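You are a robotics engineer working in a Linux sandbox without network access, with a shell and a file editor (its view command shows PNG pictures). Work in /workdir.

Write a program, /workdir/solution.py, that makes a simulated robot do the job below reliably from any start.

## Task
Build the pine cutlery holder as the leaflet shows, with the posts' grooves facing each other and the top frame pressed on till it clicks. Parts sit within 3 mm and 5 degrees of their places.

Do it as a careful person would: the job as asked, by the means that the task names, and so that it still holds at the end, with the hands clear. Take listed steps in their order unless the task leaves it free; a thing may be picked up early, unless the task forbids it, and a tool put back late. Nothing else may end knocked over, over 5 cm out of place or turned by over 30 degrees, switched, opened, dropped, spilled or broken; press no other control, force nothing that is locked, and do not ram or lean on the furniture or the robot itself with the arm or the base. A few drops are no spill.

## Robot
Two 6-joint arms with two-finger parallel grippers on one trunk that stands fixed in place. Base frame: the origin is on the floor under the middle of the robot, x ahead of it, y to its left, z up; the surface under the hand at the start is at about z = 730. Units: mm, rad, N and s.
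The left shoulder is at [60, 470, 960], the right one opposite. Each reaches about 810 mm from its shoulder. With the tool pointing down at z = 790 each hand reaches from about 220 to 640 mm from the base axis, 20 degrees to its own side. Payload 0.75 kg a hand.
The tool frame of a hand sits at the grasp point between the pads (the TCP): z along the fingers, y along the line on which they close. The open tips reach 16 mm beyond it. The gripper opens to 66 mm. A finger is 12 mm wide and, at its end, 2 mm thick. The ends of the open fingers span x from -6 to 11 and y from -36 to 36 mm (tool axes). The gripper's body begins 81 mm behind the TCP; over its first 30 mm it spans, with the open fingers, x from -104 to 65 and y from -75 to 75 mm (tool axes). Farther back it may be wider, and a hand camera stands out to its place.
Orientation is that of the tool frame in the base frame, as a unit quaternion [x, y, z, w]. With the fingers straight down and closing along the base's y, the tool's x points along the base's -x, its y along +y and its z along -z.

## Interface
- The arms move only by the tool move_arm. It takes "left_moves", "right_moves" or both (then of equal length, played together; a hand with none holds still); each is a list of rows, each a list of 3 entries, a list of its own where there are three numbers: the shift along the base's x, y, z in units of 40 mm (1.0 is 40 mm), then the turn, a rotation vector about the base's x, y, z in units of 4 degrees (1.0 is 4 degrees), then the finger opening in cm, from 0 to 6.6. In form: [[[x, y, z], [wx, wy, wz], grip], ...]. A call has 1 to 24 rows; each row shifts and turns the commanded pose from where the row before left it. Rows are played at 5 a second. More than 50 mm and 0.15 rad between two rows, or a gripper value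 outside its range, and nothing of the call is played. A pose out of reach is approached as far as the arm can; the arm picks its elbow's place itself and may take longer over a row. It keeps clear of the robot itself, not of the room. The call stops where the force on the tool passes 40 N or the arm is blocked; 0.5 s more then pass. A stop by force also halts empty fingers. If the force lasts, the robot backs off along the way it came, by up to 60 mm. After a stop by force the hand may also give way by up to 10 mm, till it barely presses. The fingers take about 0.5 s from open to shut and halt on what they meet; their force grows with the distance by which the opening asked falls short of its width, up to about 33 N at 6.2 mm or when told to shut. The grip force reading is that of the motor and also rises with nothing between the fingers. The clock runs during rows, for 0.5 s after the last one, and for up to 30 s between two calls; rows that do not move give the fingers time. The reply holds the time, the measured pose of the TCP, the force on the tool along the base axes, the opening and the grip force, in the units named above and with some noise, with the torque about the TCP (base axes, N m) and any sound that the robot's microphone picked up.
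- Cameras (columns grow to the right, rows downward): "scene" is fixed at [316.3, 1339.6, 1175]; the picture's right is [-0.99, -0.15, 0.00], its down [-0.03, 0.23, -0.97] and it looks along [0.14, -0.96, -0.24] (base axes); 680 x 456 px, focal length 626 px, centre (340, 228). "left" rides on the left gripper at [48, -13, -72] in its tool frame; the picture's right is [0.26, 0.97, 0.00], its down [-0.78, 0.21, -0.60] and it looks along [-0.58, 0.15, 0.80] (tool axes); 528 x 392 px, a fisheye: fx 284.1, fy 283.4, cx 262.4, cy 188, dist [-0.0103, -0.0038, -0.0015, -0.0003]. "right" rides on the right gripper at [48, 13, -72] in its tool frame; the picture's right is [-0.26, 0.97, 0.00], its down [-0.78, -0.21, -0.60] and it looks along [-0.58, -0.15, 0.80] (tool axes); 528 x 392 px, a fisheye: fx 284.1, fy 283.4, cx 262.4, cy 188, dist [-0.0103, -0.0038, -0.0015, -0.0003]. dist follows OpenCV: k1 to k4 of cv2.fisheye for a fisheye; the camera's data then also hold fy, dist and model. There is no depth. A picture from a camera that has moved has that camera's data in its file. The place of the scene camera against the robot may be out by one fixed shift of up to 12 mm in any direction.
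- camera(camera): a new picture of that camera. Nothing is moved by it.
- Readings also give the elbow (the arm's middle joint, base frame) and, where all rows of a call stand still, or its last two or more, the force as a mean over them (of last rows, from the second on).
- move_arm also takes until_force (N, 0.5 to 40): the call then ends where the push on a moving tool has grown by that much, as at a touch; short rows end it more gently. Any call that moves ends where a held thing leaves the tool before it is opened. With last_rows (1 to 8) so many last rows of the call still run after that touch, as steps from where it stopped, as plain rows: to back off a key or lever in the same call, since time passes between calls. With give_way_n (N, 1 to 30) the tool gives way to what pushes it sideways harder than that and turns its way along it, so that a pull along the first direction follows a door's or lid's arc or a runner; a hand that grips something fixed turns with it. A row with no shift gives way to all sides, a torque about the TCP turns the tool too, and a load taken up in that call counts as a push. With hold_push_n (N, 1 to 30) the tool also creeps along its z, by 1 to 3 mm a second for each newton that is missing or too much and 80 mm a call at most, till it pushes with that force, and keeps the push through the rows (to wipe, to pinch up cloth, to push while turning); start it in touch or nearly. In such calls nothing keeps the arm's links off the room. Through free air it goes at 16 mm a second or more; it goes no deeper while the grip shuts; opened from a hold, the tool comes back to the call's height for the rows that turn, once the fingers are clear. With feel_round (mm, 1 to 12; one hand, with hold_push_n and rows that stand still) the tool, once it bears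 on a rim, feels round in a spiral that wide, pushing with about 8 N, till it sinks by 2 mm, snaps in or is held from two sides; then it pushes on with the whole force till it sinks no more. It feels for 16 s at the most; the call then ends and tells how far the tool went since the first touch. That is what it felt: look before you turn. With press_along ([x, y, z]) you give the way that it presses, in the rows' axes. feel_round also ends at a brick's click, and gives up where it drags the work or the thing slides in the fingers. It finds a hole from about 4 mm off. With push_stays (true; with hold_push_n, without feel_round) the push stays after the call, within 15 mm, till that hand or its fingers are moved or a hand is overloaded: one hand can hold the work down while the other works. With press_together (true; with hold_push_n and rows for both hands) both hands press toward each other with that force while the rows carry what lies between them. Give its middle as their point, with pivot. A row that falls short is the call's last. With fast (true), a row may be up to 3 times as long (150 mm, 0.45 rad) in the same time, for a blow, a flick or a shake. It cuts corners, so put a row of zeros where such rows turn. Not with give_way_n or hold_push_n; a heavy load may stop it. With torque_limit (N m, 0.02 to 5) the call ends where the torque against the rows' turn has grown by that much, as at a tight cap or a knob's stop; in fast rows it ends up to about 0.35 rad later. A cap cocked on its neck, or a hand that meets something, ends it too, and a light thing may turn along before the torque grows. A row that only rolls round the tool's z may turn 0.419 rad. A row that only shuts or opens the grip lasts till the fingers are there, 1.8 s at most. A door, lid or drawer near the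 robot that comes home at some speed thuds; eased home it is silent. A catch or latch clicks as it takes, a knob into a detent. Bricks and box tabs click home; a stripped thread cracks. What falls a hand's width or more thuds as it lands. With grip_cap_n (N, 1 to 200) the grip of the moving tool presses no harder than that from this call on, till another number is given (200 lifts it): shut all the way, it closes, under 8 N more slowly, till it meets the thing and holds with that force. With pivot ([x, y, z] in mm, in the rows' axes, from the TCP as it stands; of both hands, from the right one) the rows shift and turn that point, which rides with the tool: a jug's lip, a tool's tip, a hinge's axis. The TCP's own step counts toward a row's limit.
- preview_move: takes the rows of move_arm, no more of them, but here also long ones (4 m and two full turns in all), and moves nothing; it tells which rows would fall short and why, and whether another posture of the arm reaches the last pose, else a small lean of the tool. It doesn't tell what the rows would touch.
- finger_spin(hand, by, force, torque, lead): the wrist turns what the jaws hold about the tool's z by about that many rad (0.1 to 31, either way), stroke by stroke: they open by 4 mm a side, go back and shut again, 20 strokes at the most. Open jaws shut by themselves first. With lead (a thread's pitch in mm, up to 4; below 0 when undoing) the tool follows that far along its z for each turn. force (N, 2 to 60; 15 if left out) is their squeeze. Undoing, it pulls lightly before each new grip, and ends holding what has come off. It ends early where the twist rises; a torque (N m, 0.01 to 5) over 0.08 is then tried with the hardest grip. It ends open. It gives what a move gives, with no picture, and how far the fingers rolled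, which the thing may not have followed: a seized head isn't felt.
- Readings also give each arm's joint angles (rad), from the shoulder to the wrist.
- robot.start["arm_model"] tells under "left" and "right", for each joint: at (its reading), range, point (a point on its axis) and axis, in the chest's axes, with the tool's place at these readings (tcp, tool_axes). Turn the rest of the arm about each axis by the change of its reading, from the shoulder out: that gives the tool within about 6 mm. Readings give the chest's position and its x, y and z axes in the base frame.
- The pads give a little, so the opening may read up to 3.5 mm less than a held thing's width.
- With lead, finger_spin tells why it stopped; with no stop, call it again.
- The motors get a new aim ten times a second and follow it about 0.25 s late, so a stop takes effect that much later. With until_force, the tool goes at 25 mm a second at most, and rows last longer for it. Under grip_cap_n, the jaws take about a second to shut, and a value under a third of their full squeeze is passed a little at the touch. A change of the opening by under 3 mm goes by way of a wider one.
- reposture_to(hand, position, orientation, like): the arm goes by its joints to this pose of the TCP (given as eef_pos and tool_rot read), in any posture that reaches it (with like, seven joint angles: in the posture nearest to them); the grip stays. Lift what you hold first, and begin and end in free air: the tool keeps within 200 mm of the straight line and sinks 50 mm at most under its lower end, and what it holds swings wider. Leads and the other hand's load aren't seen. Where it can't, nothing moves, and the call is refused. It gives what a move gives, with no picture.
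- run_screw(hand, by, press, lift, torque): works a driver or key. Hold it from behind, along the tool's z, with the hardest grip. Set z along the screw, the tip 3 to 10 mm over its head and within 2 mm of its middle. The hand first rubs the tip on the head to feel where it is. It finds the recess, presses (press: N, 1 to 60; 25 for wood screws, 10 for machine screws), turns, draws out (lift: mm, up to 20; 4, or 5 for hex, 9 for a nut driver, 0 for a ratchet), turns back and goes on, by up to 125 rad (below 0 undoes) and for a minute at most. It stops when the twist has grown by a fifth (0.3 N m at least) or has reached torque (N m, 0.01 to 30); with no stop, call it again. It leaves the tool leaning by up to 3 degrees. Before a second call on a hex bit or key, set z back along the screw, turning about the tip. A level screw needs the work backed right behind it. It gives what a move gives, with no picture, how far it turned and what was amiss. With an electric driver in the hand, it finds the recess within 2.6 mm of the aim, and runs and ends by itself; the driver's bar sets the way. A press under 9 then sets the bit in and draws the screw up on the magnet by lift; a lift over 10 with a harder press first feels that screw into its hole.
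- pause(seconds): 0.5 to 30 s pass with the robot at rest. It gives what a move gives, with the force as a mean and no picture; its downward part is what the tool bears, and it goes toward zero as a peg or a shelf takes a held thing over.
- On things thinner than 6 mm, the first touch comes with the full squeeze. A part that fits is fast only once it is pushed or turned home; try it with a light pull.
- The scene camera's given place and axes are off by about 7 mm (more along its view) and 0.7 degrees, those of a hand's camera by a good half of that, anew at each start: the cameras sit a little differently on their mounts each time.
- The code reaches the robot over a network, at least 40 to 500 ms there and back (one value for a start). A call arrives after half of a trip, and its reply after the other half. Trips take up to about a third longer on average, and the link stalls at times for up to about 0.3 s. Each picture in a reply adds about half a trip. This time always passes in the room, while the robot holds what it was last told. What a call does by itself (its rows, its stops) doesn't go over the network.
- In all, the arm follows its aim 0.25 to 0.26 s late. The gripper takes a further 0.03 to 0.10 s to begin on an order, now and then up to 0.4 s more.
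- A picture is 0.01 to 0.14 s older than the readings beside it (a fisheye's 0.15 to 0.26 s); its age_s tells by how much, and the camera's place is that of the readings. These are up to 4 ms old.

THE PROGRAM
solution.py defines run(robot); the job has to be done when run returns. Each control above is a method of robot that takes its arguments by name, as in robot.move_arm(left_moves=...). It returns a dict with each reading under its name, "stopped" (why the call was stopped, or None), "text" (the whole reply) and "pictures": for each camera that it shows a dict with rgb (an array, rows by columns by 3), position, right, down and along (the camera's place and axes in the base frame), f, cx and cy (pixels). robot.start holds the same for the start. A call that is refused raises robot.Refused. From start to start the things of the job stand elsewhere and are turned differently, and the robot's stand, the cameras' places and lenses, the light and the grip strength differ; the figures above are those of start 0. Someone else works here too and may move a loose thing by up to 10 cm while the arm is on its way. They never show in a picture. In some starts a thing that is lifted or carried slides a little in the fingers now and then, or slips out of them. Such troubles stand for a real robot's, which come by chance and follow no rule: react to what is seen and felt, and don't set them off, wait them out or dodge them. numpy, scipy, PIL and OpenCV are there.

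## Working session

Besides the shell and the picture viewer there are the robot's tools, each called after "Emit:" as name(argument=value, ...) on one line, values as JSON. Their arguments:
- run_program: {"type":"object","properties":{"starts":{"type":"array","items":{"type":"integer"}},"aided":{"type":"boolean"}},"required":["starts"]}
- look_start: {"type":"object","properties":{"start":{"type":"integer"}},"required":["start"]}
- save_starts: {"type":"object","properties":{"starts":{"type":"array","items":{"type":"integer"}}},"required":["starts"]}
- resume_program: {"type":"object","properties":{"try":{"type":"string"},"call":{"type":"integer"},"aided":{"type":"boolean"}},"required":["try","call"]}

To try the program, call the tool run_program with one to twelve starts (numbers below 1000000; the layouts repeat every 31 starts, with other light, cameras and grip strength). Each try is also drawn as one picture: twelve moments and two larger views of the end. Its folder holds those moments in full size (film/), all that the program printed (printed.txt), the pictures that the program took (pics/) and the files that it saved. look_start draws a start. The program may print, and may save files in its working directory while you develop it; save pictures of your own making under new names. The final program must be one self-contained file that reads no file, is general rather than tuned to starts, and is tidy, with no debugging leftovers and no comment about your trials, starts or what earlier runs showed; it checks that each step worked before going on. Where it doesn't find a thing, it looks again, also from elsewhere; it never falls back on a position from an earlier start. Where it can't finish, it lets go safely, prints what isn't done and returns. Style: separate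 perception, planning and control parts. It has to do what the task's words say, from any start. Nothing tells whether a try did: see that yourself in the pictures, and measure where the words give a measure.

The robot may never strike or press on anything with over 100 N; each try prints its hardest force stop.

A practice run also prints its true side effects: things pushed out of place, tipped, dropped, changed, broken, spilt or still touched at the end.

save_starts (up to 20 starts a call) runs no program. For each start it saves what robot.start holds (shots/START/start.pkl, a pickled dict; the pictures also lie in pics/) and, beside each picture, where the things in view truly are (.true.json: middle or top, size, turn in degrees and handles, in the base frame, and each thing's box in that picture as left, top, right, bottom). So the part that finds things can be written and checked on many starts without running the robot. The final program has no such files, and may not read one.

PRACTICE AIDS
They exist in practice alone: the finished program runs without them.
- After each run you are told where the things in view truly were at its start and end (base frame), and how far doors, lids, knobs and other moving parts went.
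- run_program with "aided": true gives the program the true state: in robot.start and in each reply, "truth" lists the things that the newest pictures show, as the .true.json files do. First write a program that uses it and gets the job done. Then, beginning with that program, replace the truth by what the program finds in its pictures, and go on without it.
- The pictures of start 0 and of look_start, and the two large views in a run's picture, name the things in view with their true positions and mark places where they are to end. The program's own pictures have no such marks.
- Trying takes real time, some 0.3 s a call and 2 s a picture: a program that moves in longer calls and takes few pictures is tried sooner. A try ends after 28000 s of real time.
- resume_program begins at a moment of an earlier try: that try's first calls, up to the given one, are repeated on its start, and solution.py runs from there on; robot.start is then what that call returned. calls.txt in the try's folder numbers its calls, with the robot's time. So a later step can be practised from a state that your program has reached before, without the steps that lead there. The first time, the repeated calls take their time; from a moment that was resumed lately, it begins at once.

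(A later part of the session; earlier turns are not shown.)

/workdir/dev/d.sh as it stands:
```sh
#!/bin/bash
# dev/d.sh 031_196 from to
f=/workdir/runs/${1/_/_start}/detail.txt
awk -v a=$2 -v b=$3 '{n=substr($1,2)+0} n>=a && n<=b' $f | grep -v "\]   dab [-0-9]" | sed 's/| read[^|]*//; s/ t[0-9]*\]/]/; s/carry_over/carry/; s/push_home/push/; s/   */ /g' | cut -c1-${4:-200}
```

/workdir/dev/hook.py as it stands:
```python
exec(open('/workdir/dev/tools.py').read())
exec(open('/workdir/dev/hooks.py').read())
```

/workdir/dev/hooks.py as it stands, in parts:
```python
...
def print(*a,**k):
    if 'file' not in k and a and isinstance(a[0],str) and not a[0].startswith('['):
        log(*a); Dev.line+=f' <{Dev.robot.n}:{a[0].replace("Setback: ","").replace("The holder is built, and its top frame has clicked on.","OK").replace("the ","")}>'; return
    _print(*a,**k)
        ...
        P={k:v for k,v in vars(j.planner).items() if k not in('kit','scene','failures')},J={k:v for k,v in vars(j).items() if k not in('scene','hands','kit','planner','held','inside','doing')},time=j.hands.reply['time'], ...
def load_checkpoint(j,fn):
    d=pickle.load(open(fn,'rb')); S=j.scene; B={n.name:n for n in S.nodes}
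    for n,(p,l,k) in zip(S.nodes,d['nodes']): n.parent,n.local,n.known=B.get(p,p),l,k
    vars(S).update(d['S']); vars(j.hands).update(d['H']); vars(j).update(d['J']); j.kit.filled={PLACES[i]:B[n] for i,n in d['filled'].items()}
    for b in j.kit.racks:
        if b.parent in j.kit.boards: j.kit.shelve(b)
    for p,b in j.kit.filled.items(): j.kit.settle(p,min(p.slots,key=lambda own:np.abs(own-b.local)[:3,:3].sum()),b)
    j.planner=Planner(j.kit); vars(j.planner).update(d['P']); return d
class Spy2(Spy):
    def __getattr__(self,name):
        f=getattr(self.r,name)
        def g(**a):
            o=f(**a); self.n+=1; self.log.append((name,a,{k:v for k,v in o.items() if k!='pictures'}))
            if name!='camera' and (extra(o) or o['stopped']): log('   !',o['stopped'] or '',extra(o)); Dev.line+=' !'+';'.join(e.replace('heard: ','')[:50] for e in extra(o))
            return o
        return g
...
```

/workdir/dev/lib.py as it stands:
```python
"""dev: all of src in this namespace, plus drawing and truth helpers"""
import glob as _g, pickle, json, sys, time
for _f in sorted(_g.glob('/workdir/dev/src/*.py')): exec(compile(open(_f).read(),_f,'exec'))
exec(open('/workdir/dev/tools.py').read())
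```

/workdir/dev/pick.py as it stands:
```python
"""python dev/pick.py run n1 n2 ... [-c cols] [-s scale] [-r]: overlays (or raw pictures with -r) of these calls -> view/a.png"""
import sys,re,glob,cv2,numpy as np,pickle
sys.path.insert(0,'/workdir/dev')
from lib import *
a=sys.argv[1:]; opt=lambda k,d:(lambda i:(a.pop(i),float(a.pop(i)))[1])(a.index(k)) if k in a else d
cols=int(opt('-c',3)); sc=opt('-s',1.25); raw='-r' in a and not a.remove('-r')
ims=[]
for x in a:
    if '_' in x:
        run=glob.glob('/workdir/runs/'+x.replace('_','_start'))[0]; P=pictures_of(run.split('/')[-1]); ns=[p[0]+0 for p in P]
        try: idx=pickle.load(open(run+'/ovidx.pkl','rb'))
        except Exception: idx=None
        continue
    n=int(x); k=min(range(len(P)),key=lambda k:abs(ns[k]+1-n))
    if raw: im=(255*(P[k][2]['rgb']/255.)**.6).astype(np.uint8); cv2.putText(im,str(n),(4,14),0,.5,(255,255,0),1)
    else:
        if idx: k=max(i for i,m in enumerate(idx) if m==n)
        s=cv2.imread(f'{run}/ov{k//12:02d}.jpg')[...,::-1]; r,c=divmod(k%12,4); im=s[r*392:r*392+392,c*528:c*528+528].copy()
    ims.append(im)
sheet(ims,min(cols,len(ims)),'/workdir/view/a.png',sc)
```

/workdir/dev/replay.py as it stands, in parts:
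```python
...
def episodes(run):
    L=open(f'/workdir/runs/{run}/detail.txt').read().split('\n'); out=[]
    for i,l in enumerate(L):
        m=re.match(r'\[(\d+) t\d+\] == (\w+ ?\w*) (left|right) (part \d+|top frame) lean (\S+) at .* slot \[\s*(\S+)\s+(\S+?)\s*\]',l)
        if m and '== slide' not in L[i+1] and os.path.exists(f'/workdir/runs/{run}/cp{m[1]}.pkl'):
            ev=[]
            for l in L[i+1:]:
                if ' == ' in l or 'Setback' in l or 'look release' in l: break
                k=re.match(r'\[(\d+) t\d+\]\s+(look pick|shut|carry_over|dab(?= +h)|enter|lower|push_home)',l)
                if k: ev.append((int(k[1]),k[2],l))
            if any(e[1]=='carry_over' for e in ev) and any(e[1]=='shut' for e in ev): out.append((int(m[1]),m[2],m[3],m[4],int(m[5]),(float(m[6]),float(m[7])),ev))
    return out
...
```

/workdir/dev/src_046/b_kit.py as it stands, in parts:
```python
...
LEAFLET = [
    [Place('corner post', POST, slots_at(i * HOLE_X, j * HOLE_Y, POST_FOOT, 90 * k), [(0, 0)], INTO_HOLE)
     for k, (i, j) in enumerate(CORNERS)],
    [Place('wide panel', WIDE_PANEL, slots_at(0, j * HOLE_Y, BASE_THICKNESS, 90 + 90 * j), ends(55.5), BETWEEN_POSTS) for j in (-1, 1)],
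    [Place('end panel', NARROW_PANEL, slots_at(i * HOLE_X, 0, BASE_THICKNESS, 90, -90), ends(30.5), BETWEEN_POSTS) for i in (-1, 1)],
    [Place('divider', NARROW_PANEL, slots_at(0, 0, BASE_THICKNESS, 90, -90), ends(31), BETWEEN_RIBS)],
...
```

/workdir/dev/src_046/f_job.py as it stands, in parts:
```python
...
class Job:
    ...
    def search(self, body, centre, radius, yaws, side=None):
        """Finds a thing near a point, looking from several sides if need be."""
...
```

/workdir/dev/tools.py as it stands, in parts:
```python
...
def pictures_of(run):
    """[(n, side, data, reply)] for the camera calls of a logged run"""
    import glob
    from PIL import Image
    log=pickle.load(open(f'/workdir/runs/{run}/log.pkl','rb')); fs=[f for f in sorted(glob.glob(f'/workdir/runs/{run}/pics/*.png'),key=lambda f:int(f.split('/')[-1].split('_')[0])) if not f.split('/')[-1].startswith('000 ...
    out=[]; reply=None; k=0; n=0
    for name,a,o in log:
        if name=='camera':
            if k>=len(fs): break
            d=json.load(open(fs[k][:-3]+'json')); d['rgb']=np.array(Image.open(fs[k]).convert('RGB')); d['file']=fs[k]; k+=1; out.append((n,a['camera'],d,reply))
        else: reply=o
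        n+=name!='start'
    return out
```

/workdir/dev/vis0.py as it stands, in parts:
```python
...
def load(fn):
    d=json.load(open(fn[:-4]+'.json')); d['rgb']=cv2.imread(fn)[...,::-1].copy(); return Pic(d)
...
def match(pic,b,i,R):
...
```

View /workdir/view/a.png

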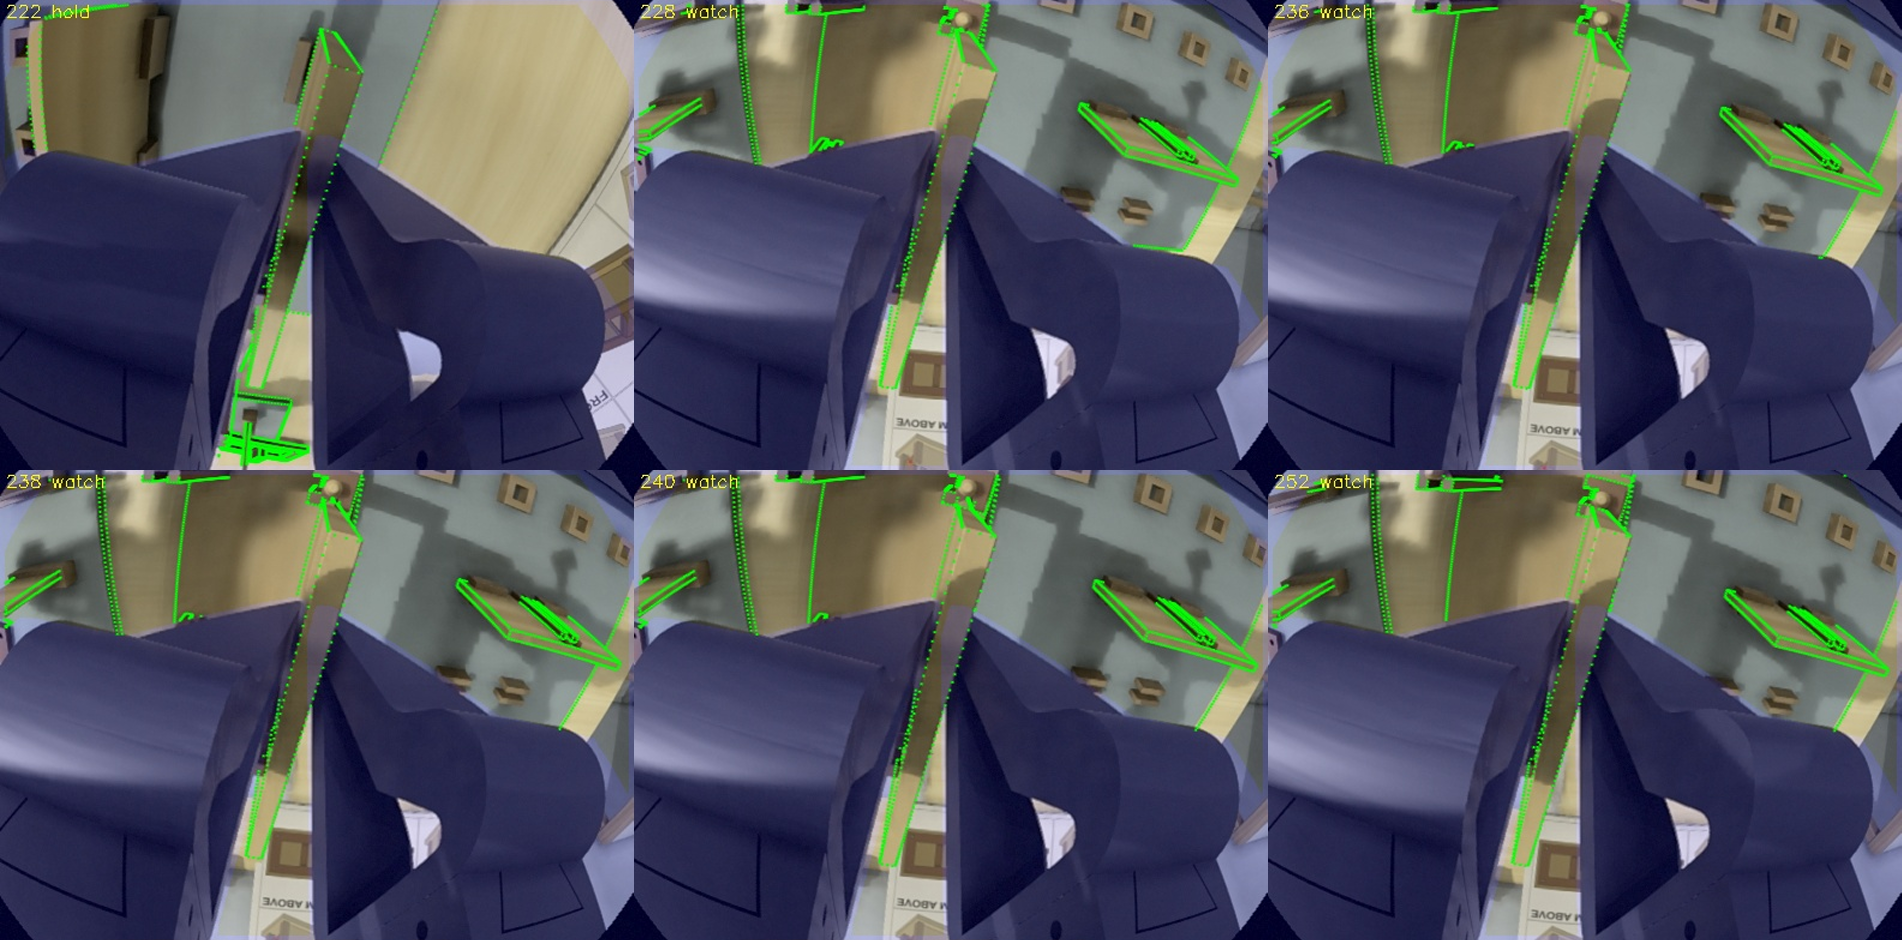

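```bash
cd /workdir; dev/d.sh 046_320 262 423 170 | grep -A1 -E "lower" | grep -v "^--" | grep -v " dab h" | sed 's/| F.*\]//; s/ b[0-9].*//' | cut -c1-130 | head -60; dev/d.sh 046_320 316 335 140; python dev/pick.py 046_320 328 -c 1 -s 1.5
```

```text
[264] lower h 89.4 seen -2.10 1.19 89.37 0.37 0.05 -0.28 | held 0.17 0.36 -1.54 -1.22 -1.59 0.22  0.69 0.79
[264] blocked 88.0 mates [89.4 89.3] -> aim [-0.14 -0.95 0.21]
[268] lower h 88.9 seen -1.30 0.88 88.81 0.50 -0.08 0.29 | held 0.16 0.37 -1.51 -1.18 -1.01 0.20  0.73 0.80
[268] blocked 88.0 mates [88.7 88.9] -> aim [ 0.41 0.64 -0.08]
[272] lower h 89.5 seen -1.22 1.76 89.24 0.36 0.23 -0.38 | held 0.03 0.40 -1.59 -1.17 -1.11 0.23  0.67 0.83
[272] blocked 88.0 mates [89.5 89. ] -> aim [-0.04 -0.64 -0.1 ]
[280] lower h 88.8 seen -3.97 -0.64 86.48 0.07 2.34 0.17 | held 0.30 0.51 -0.70 -1.29 -3.15 -0.28  0.75 0.76
[280] blocked 88.0 mates [88.8 84.2] -> aim [-0.2 0.61 -0.49]
[290] lower h 88.9 seen -0.63 1.46 88.56 0.37 0.36 -0.70 | held 0.48 0.51 -0.98 -1.16 -2.98 -0.11  0.75 0.74
[290] blocked 88.0 mates [88.9 88.2] -> aim [-0.35 -1.42 0.06]
[294] lower h 88.9 seen -1.57 1.08 88.68 0.36 0.25 -0.08 | held 0.53 0.49 -1.13 -1.15 -2.87 -0.08  0.74 0.83
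[294] blocked 88.0 mates [88.9 88.4] -> aim [-0.03 1.12 -0.08]
[306] lower h 88.9 seen -1.01 2.28 88.53 0.33 0.40 -0.55 | held 0.43 0.55 -0.92 -1.11 -3.22 -0.06  0.76 0.79
[306] blocked 88.0 mates [88.9 88.1] -> aim [-1.32 0.6 -0.4 ]
[314] lower h 89.2 seen -3.14 1.58 88.86 0.15 0.39 -1.11 | held 0.52 0.51 -1.04 -1.11 -3.10 -0.09  0.75 0.74
[314] blocked 88.0 mates [89.2 88.5] -> aim [-0.35 -1.42 0.06]
[341] lower h 89.7 seen 0.26 -1.64 89.57 0.02 0.08 0.28 | held 0.58 0.35 -1.34 -1.08 -2.83 0.31  0.74 0.84
[349] lower h 88.8 seen -0.79 0.84 88.54 0.33 0.25 -0.26 | held 0.46 0.39 -1.18 -1.03 -2.87 0.30  0.71 0.78
[349] blocked 88.0 mates [88.8 88.3] -> aim [-0.41 0.19 0.03]
[357] lower h 89.1 seen -1.98 2.06 88.85 0.53 0.27 -0.18 | held 0.62 0.35 -1.42 -1.05 -2.64 0.30  0.71 0.77
[357] blocked 88.0 mates [89.1 88.6] -> aim [ 0.14 -0.05 -0.06]
[367] lower h 89.3 seen -0.66 1.14 88.90 0.30 0.44 -0.30 | held 0.39 0.37 -1.14 -1.02 -2.83 0.31  0.71 0.77
[367] blocked 88.0 mates [89.3 88.5] -> aim [-0.04 -0.64 -0.1 ]
[375] lower h 89.2 seen -2.55 1.04 88.91 0.41 0.25 -0.14 | held 0.58 0.35 -1.35 -1.02 -2.49 0.31  0.71 0.84
[375] blocked 88.0 mates [89.2 88.7] -> aim [ 0.41 0.64 -0.08]
[381] lower h 89.3 seen -1.36 2.01 88.81 0.48 0.49 -0.48 | held 0.38 0.40 -0.98 -0.98 -2.70 0.33  0.70 0.77
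[381] blocked 88.0 mates [89.3 88.3] -> aim [-0.35 -0.62 -0.15]
[389] lower h 87.4 seen -2.02 -0.86 87.00 0.01 0.45 -0.74 | held 0.60 0.36 -1.41 -0.95 -2.62 0.23  0.66 0.71
[389] blocked 88.0 mates [87.4 86.6] -> aim [-0.03 1.12 -0.08]
[397] lower h 89.1 seen -1.90 3.02 89.02 0.48 0.07 -0.32 | held 0.77 0.32 -1.69 -1.02 -4.04 0.26  0.74 0.71
[397] blocked 88.0 mates [89.1 89. ] -> aim [-0.35 -1.42 0.06]
[405] lower h 88.5 seen 0.78 -1.24 88.48 0.35 0.03 0.61 | held 0.75 0.30 -1.66 -0.99 -3.88 0.30  0.73 0.72
[405] blocked 88.0 mates [88.5 88.4] -> aim [0.82 1.02 0.5 ]
[409] lower h 88.6 seen 0.11 0.39 88.48 0.29 -0.08 1.67 | held 0.80 0.34 -1.67 -1.00 -3.65 0.24  0.73 0.75
[409] blocked 88.0 mates [88.4 88.6] -> aim [-1.36 0.03 -0.37]
[415] lower h 88.2 seen -4.13 0.74 87.64 0.09 0.58 -0.40 | held 0.73 0.29 -1.87 -1.02 -3.86 0.27  0.74 0.72
[415] blocked 88.0 mates [88.2 87.1] -> aim [ 2.03 1.06 -0.26]
[316] dab h 91.2 seen 0.07 -0.78 91.08 -0.22 -0.07 0.54 | held 0.52 0.49 -1.09 -1.10 -3.08 -0.08 | F [ 1. -3. 2.] 0.74 0.75 b1,p0,p10,p35,p3
[316] Setback: the wide panel did not go in.
[319] locate post board True 307.42 151.72 729.87 0.01 -0.04 -90.66 post board:59/0.59/0.92
[323] locate panel board True 309.14 -335.47 729.84 0.00 -0.02 -90.15 panel board:84/0.48/0.88
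[326] locate top frame True 416.94 -405.51 738.75 0.69 -0.12 -16.82 top frame:238/0.93/0.83
[329] locate base True 300.90 -56.13 729.96 0.05 -0.09 -9.14 base:90/0.95/0.98
[329] == wide panel left part 6 lean 0 at [25. 0. 78.] slot [ 0. 37.] cost 0.2 tip [0. 0. 0.]
[332] look pick held 0.65 0.28 -1.48 -1.20 -2.77 0.12 part 6:79/0.75/0.84 p4,p12
[335] carry h 120.8 seen -1.46 -1.70 120.44 0.10 -0.39 0.12 | held 0.67 0.33 -1.53 -1.16 -2.70 0.18 | F [-5. 11. -4.] 0.75 0.79 b5,p0,p10Traceback (most recent call last):
  File "/workdir/dev/pick.py", line 17, in <module>
    if idx: k=max(i for i,m in enumerate(idx) if m==n)
              ~~~^^^^^^^^^^^^^^^^^^^^^^^^^^^^^^^^^^^^^
ValueError: max() iterable argument is empty
```

```bash
cd /workdir; python dev/pick.py 046_320 224 236 248 280 389 -c 5 -s 1 -r; cp view/a.png view/b.png; python dev/pick.py 046_320 224 236 248 280 389 -c 5 -s 1; python - <<'E'
import cv2,numpy as np
b,a=[cv2.imread(f'/workdir/view/{k}.png') for k in 'ba']
z=lambda im:np.hstack([cv2.resize(im[0:125,528*k+225:528*k+325],None,fx=3.8,fy=3.8,interpolation=cv2.INTER_CUBIC) for k in range(5)])
cv2.imwrite('/workdir/view/a.png',np.vstack([z(b),z(a)]))
E
```

```text
(no output)
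```

View /workdir/view/a.png

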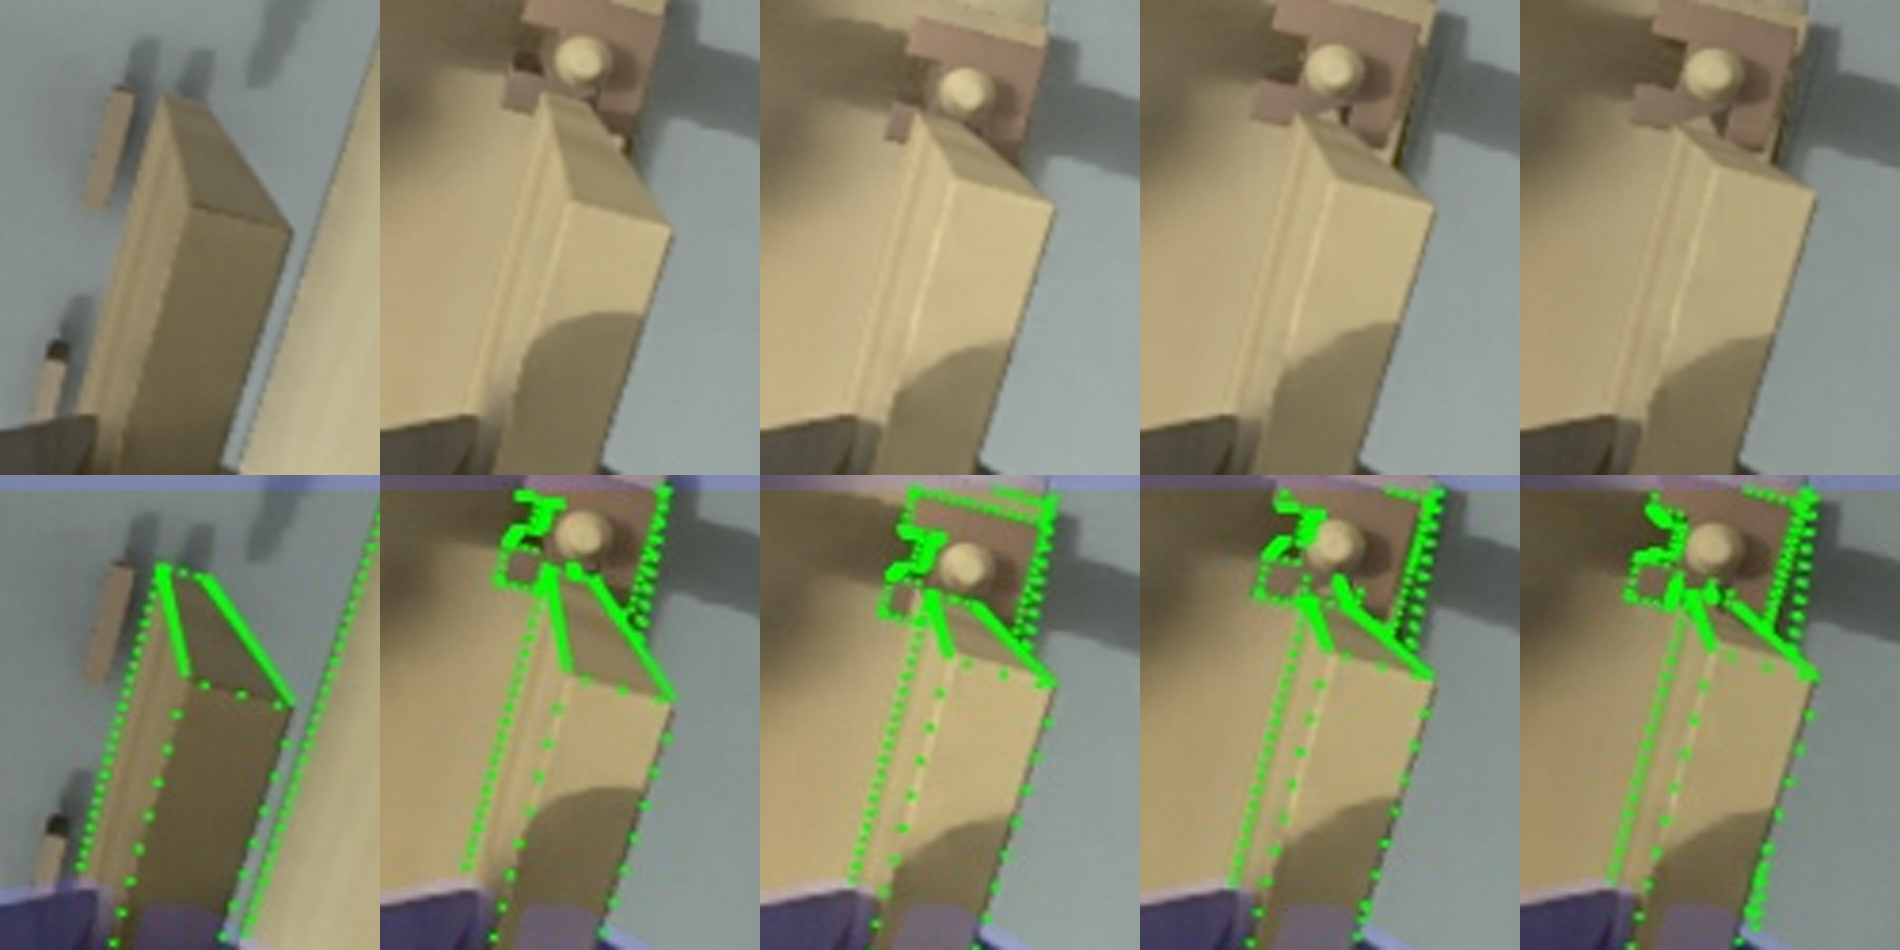

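```bash
cd /workdir; cat > dev/t53.py <<'E'
import re,glob,numpy as np
rows=[]
for f in sorted(glob.glob('/workdir/runs/04[2-6]*/detail.txt')):
    cur=None
    for l in open(f):
        m=re.match(r'\[(\d+) t\d+\] == (.*?) (left|right) ',l)
        if m:
            cur=dict(f=f.split('/')[-2],n=m[1],name=m[2],roll=[],yaw=[],y=[],first=[],b=0,d=0); rows.append(cur)
        if cur is None: continue
        if '== slide' in l: cur['name']='slide'
        if 'blocked' in l and 'fitted' not in l: cur['b']+=1
        m=re.search(r'held ([-\d. ]+?) (\||part|top)',l)
        if m:
            v=list(map(float,m[1].split()))
            if 'look pick' in l: cur['first'].append(v)
            elif re.search(r'\]   dab +h',l): cur['roll'].append(v[3]); cur['yaw'].append(v[5]); cur['y'].append(v[1]); cur['d']+=1
for name in ('corner post','wide panel','end panel','divider','top frame'):
    R=[r for r in rows if r['name']==name and r['roll'] and r['first']]
    a=np.array([r['first'][0][3] for r in R]); b=np.array([r['roll'][0] for r in R]); c=np.array([r['roll'][-1] for r in R])
    print(name,len(R),'pick roll %.2f+-%.2f'%(a.mean(),a.std()),'first dab %.2f+-%.2f'%(b.mean(),b.std()),'last %.2f+-%.2f'%(c.mean(),c.std()),'yaw sd %.2f'%np.std([r['yaw'][-1] for r in R]),'y sd %.2f'%np.std([r['y'][-1] for r in R]))
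    for r in R:
        if name!='corner post' and name!='top frame' and (max(map(abs,r['roll']))>.75 or r['b']>=3): print('    ',r['f'],r['n'],'dabs',r['d'],'b',r['b'],'pick %.2f'%r['first'][0][3],'roll %.2f %.2f last %.2f'%(min(r['roll']),max(r['roll']),r['roll'][-1]))
E
python dev/t53.py; python dev/pick.py 046_317 718 743 793 943 -c 4 -s 0.95 -r
```

```text
corner post 191 pick roll 0.08+-0.47 first dab 0.05+-0.40 last 0.04+-0.37 yaw sd 0.24 y sd 0.16
wide panel 97 pick roll -0.02+-0.38 first dab -0.05+-0.29 last -0.05+-0.26 yaw sd 0.21 y sd 0.13
     042_start218 249 dabs 20 b 5 pick 0.07 roll 0.11 0.32 last 0.22
     042_start222 236 dabs 48 b 10 pick -0.28 roll -0.23 0.44 last -0.15
     042_start222 384 dabs 36 b 12 pick -0.07 roll -0.52 0.48 last 0.29
     044_start269 500 dabs 23 b 7 pick 0.19 roll -0.50 0.38 last -0.45
     045_start298 165 dabs 12 b 4 pick -0.64 roll -1.34 -0.23 last -1.19
     046_start315 314 dabs 2 b 0 pick -0.28 roll -0.80 -0.69 last -0.69
     046_start320 212 dabs 32 b 10 pick 0.23 roll -1.33 -0.21 last -1.10
     046_start320 329 dabs 32 b 10 pick -1.20 roll -1.10 -0.97 last -0.97
     046_start323 340 dabs 6 b 1 pick -2.33 roll -1.93 0.23 last 0.16
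end panel 92 pick roll 0.16+-0.25 first dab 0.11+-0.11 last 0.11+-0.12 yaw sd 0.11 y sd 0.14
     042_start240 259 dabs 9 b 5 pick 0.44 roll -0.04 0.21 last 0.05
     046_start327 353 dabs 11 b 5 pick 0.11 roll -0.27 -0.15 last -0.20
divider 45 pick roll 0.13+-0.22 first dab 0.06+-0.10 last 0.12+-0.21 yaw sd 0.10 y sd 0.12
     044_start258 401 dabs 4 b 0 pick 0.33 roll 0.26 0.82 last 0.26
     044_start275 417 dabs 5 b 1 pick 0.22 roll 0.09 0.89 last 0.09
     044_start276 370 dabs 6 b 1 pick 0.45 roll 0.24 1.21 last 0.42
     046_start317 440 dabs 7 b 0 pick 0.03 roll 0.07 1.39 last 1.23
     046_start329 455 dabs 28 b 4 pick 0.05 roll -0.12 0.07 last -0.05
top frame 56 pick roll 0.01+-0.25 first dab -0.01+-0.26 last 0.06+-0.40 yaw sd 0.09 y sd 0.22
```

View /workdir/view/a.png

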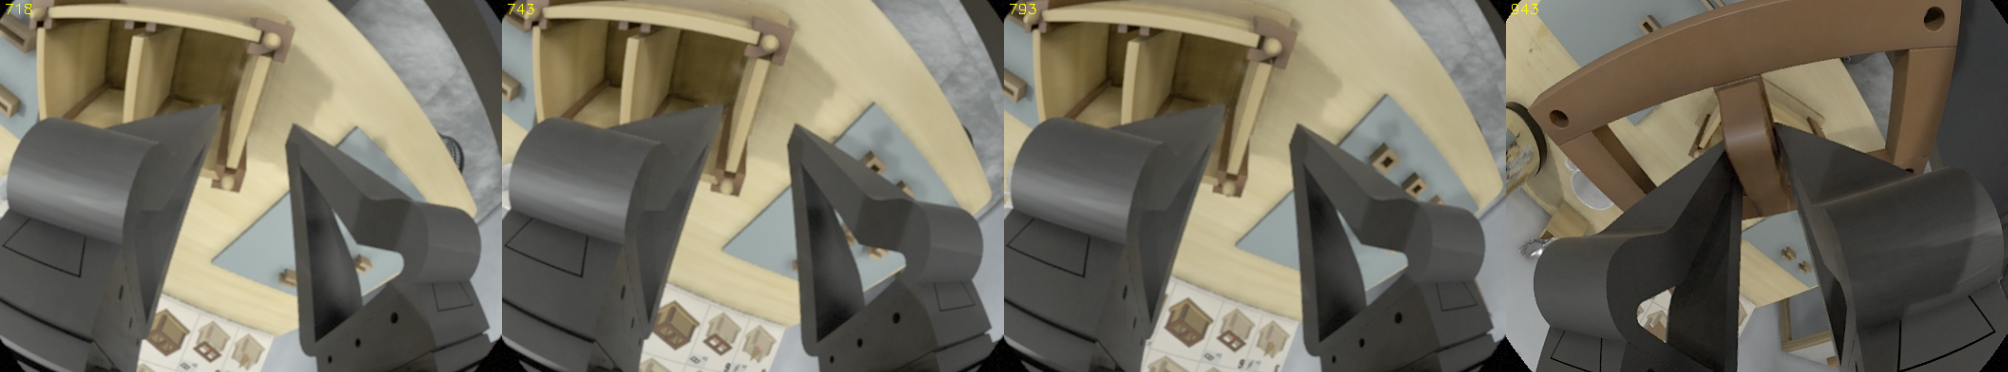

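```bash
cd /workdir; python dev/pick.py 046_317 718 793 -c 2 -s 1 -r; python - <<'E'
import cv2,numpy as np
a=cv2.imread('/workdir/view/a.png')
cv2.imwrite('/workdir/view/a.png',np.hstack([cv2.resize(a[0:215,528*k+20:528*k+330],None,fx=3,fy=3,interpolation=cv2.INTER_CUBIC) for k in range(2)]))
E
```

```text
(no output)
```

View /workdir/view/a.png

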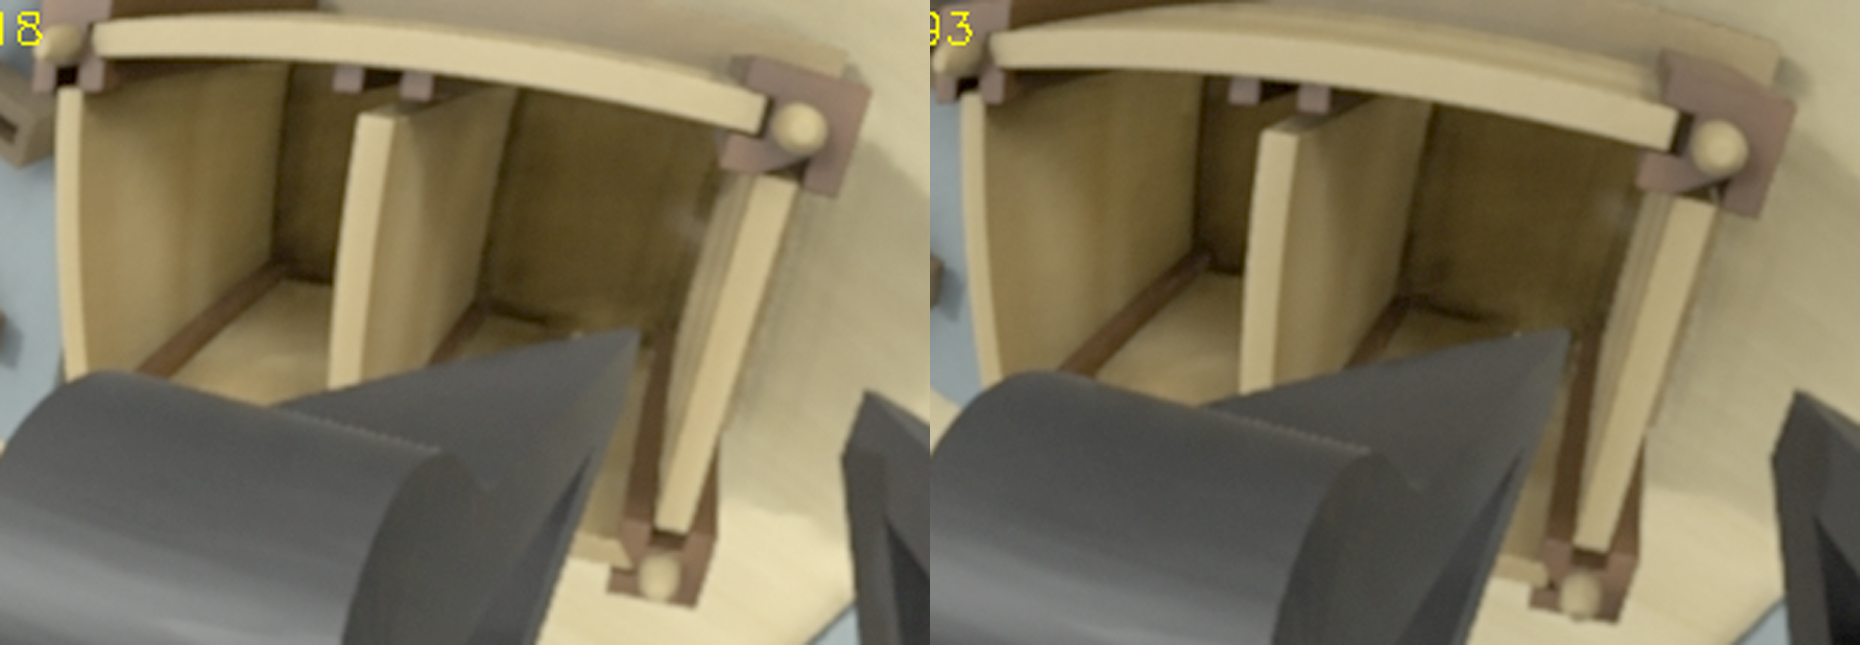

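```bash
cd /workdir/dev; cat lib.py; sed -n 51,66p tools.py; sed -n 83,95p tools.py; cat > rep.py <<'E'
"""offline replay of one fit from a checkpoint"""
from lib import *
import re,glob
src=open('/workdir/dev/hooks.py').read()
PLACES=sum(LEAFLET,[])
exec(src[src.index('def load_checkpoint'):src.index('class Spy2')])
class End(Exception): pass
class Fake:
    class Refused(Exception): pass
    def __init__(s,run,n,end):
        s.log=pickle.load(open(f'/workdir/runs/{run}/log.pkl','rb')); s.P={p[0]+1:p for p in pictures_of(run)}; s.n,s.end=n,end
        s.start=s.log[n-1][2]
    def camera(s,camera):
        s.n=min(k for k in s.P if k>s.n)
        if s.n>s.end: raise End
        return dict(pictures={camera:s.P[s.n][2]})
    def move_arm(s,**a):
        k=min(k for k in s.P if k>s.n)
        return s.log[k-2][2] if 'moves_fed' else None
def fits(run,names):
    L=[(int(m[1]),m[2]) for m in (re.match(r'\[(\d+) t\d+\] == (.*?) (left|right|\()',l) for l in open(f'/workdir/runs/{run}/detail.txt')) if m]
    return [(n,L[k+1][0],nm) for k,(n,nm) in enumerate(L[:-1]) if nm in names and L[k+1][0]>n and glob.glob(f'/workdir/runs/{run}/cp{n}.pkl')]
E
python - <<'E'
import sys; sys.path.insert(0,'/workdir/dev')
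from lib import *
P=pictures_of('046_start317'); print([p[0] for p in P[:6]], [type(x) for x in P[0]], P[0][1] if isinstance(P[0][1],str) else '')
log=pickle.load(open('/workdir/runs/046_start317/log.pkl','rb')); print([(i,l[0]) for i,l in enumerate(log[:12])]); print([(i,log[i][0]) for i in range(436,448)])
E
```

```text
"""dev: all of src in this namespace, plus drawing and truth helpers"""
import glob as _g, pickle, json, sys, time
for _f in sorted(_g.glob('/workdir/dev/src/*.py')): exec(compile(open(_f).read(),_f,'exec'))
exec(open('/workdir/dev/tools.py').read())
def replay(fn):
    """yield (n,name,args,reply,side,cmdpose,[row poses]) with the command reconstructed"""
    log=pickle.load(open(fn,'rb')); cmd={}; out=[]
    for n,(name,a,o) in enumerate(log):
        if name=='reposture_to':
            cmd[a['hand']]=pose(a['position'],Rotation.from_quat(a['orientation']).as_matrix()); out.append((n,name,a,o,a['hand'],cmd[a['hand']],[]))
        if name=='move_arm':
          for side in SIDES:
            if side+'_moves' not in a or cmd.get(side) is None: continue
            T=cmd[side]; ps=[]
            for s,w,g in a[side+'_moves']:
                T=pose(T[:3,3]+40*np.array(s),turn(np.array(w)*4*DEG)@T[:3,:3]); ps.append(T)
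            cmd[side]=T
            if o['stopped'] or 'out of reach' in o['text'] or 'hold_push_n' in a: cmd[side]=None
            else: out.append((n,name,a,o,side,T,ps))
    return out
def pictures_of(run):
    """[(n, side, data, reply)] for the camera calls of a logged run"""
    import glob
    from PIL import Image
    log=pickle.load(open(f'/workdir/runs/{run}/log.pkl','rb')); fs=[f for f in sorted(glob.glob(f'/workdir/runs/{run}/pics/*.png'),key=lambda f:int(f.split('/')[-1].split('_')[0])) if not f.split('/')[-1].startswith('000')]
    out=[]; reply=None; k=0; n=0
    for name,a,o in log:
        if name=='camera':
            if k>=len(fs): break
            d=json.load(open(fs[k][:-3]+'json')); d['rgb']=np.array(Image.open(fs[k]).convert('RGB')); d['file']=fs[k]; k+=1; out.append((n,a['camera'],d,reply))
        else: reply=o
        n+=name!='start'
    return out
[4, 7, 10, 14, 17, 21] [<class 'int'>, <class 'str'>, <class 'dict'>, <class 'dict'>] right
[(0, 'reposture_to'), (1, 'reposture_to'), (2, 'move_arm'), (3, 'move_arm'), (4, 'camera'), (5, 'move_arm'), (6, 'move_arm'), (7, 'camera'), (8, 'move_arm'), (9, 'move_arm'), (10, 'camera'), (11, 'move_arm')]
[(436, 'move_arm'), (437, 'move_arm'), (438, 'move_arm'), (439, 'camera'), (440, 'move_arm'), (441, 'camera'), (442, 'move_arm'), (443, 'camera'), (444, 'move_arm'), (445, 'move_arm'), (446, 'camera'), (447, 'move_arm')]
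```

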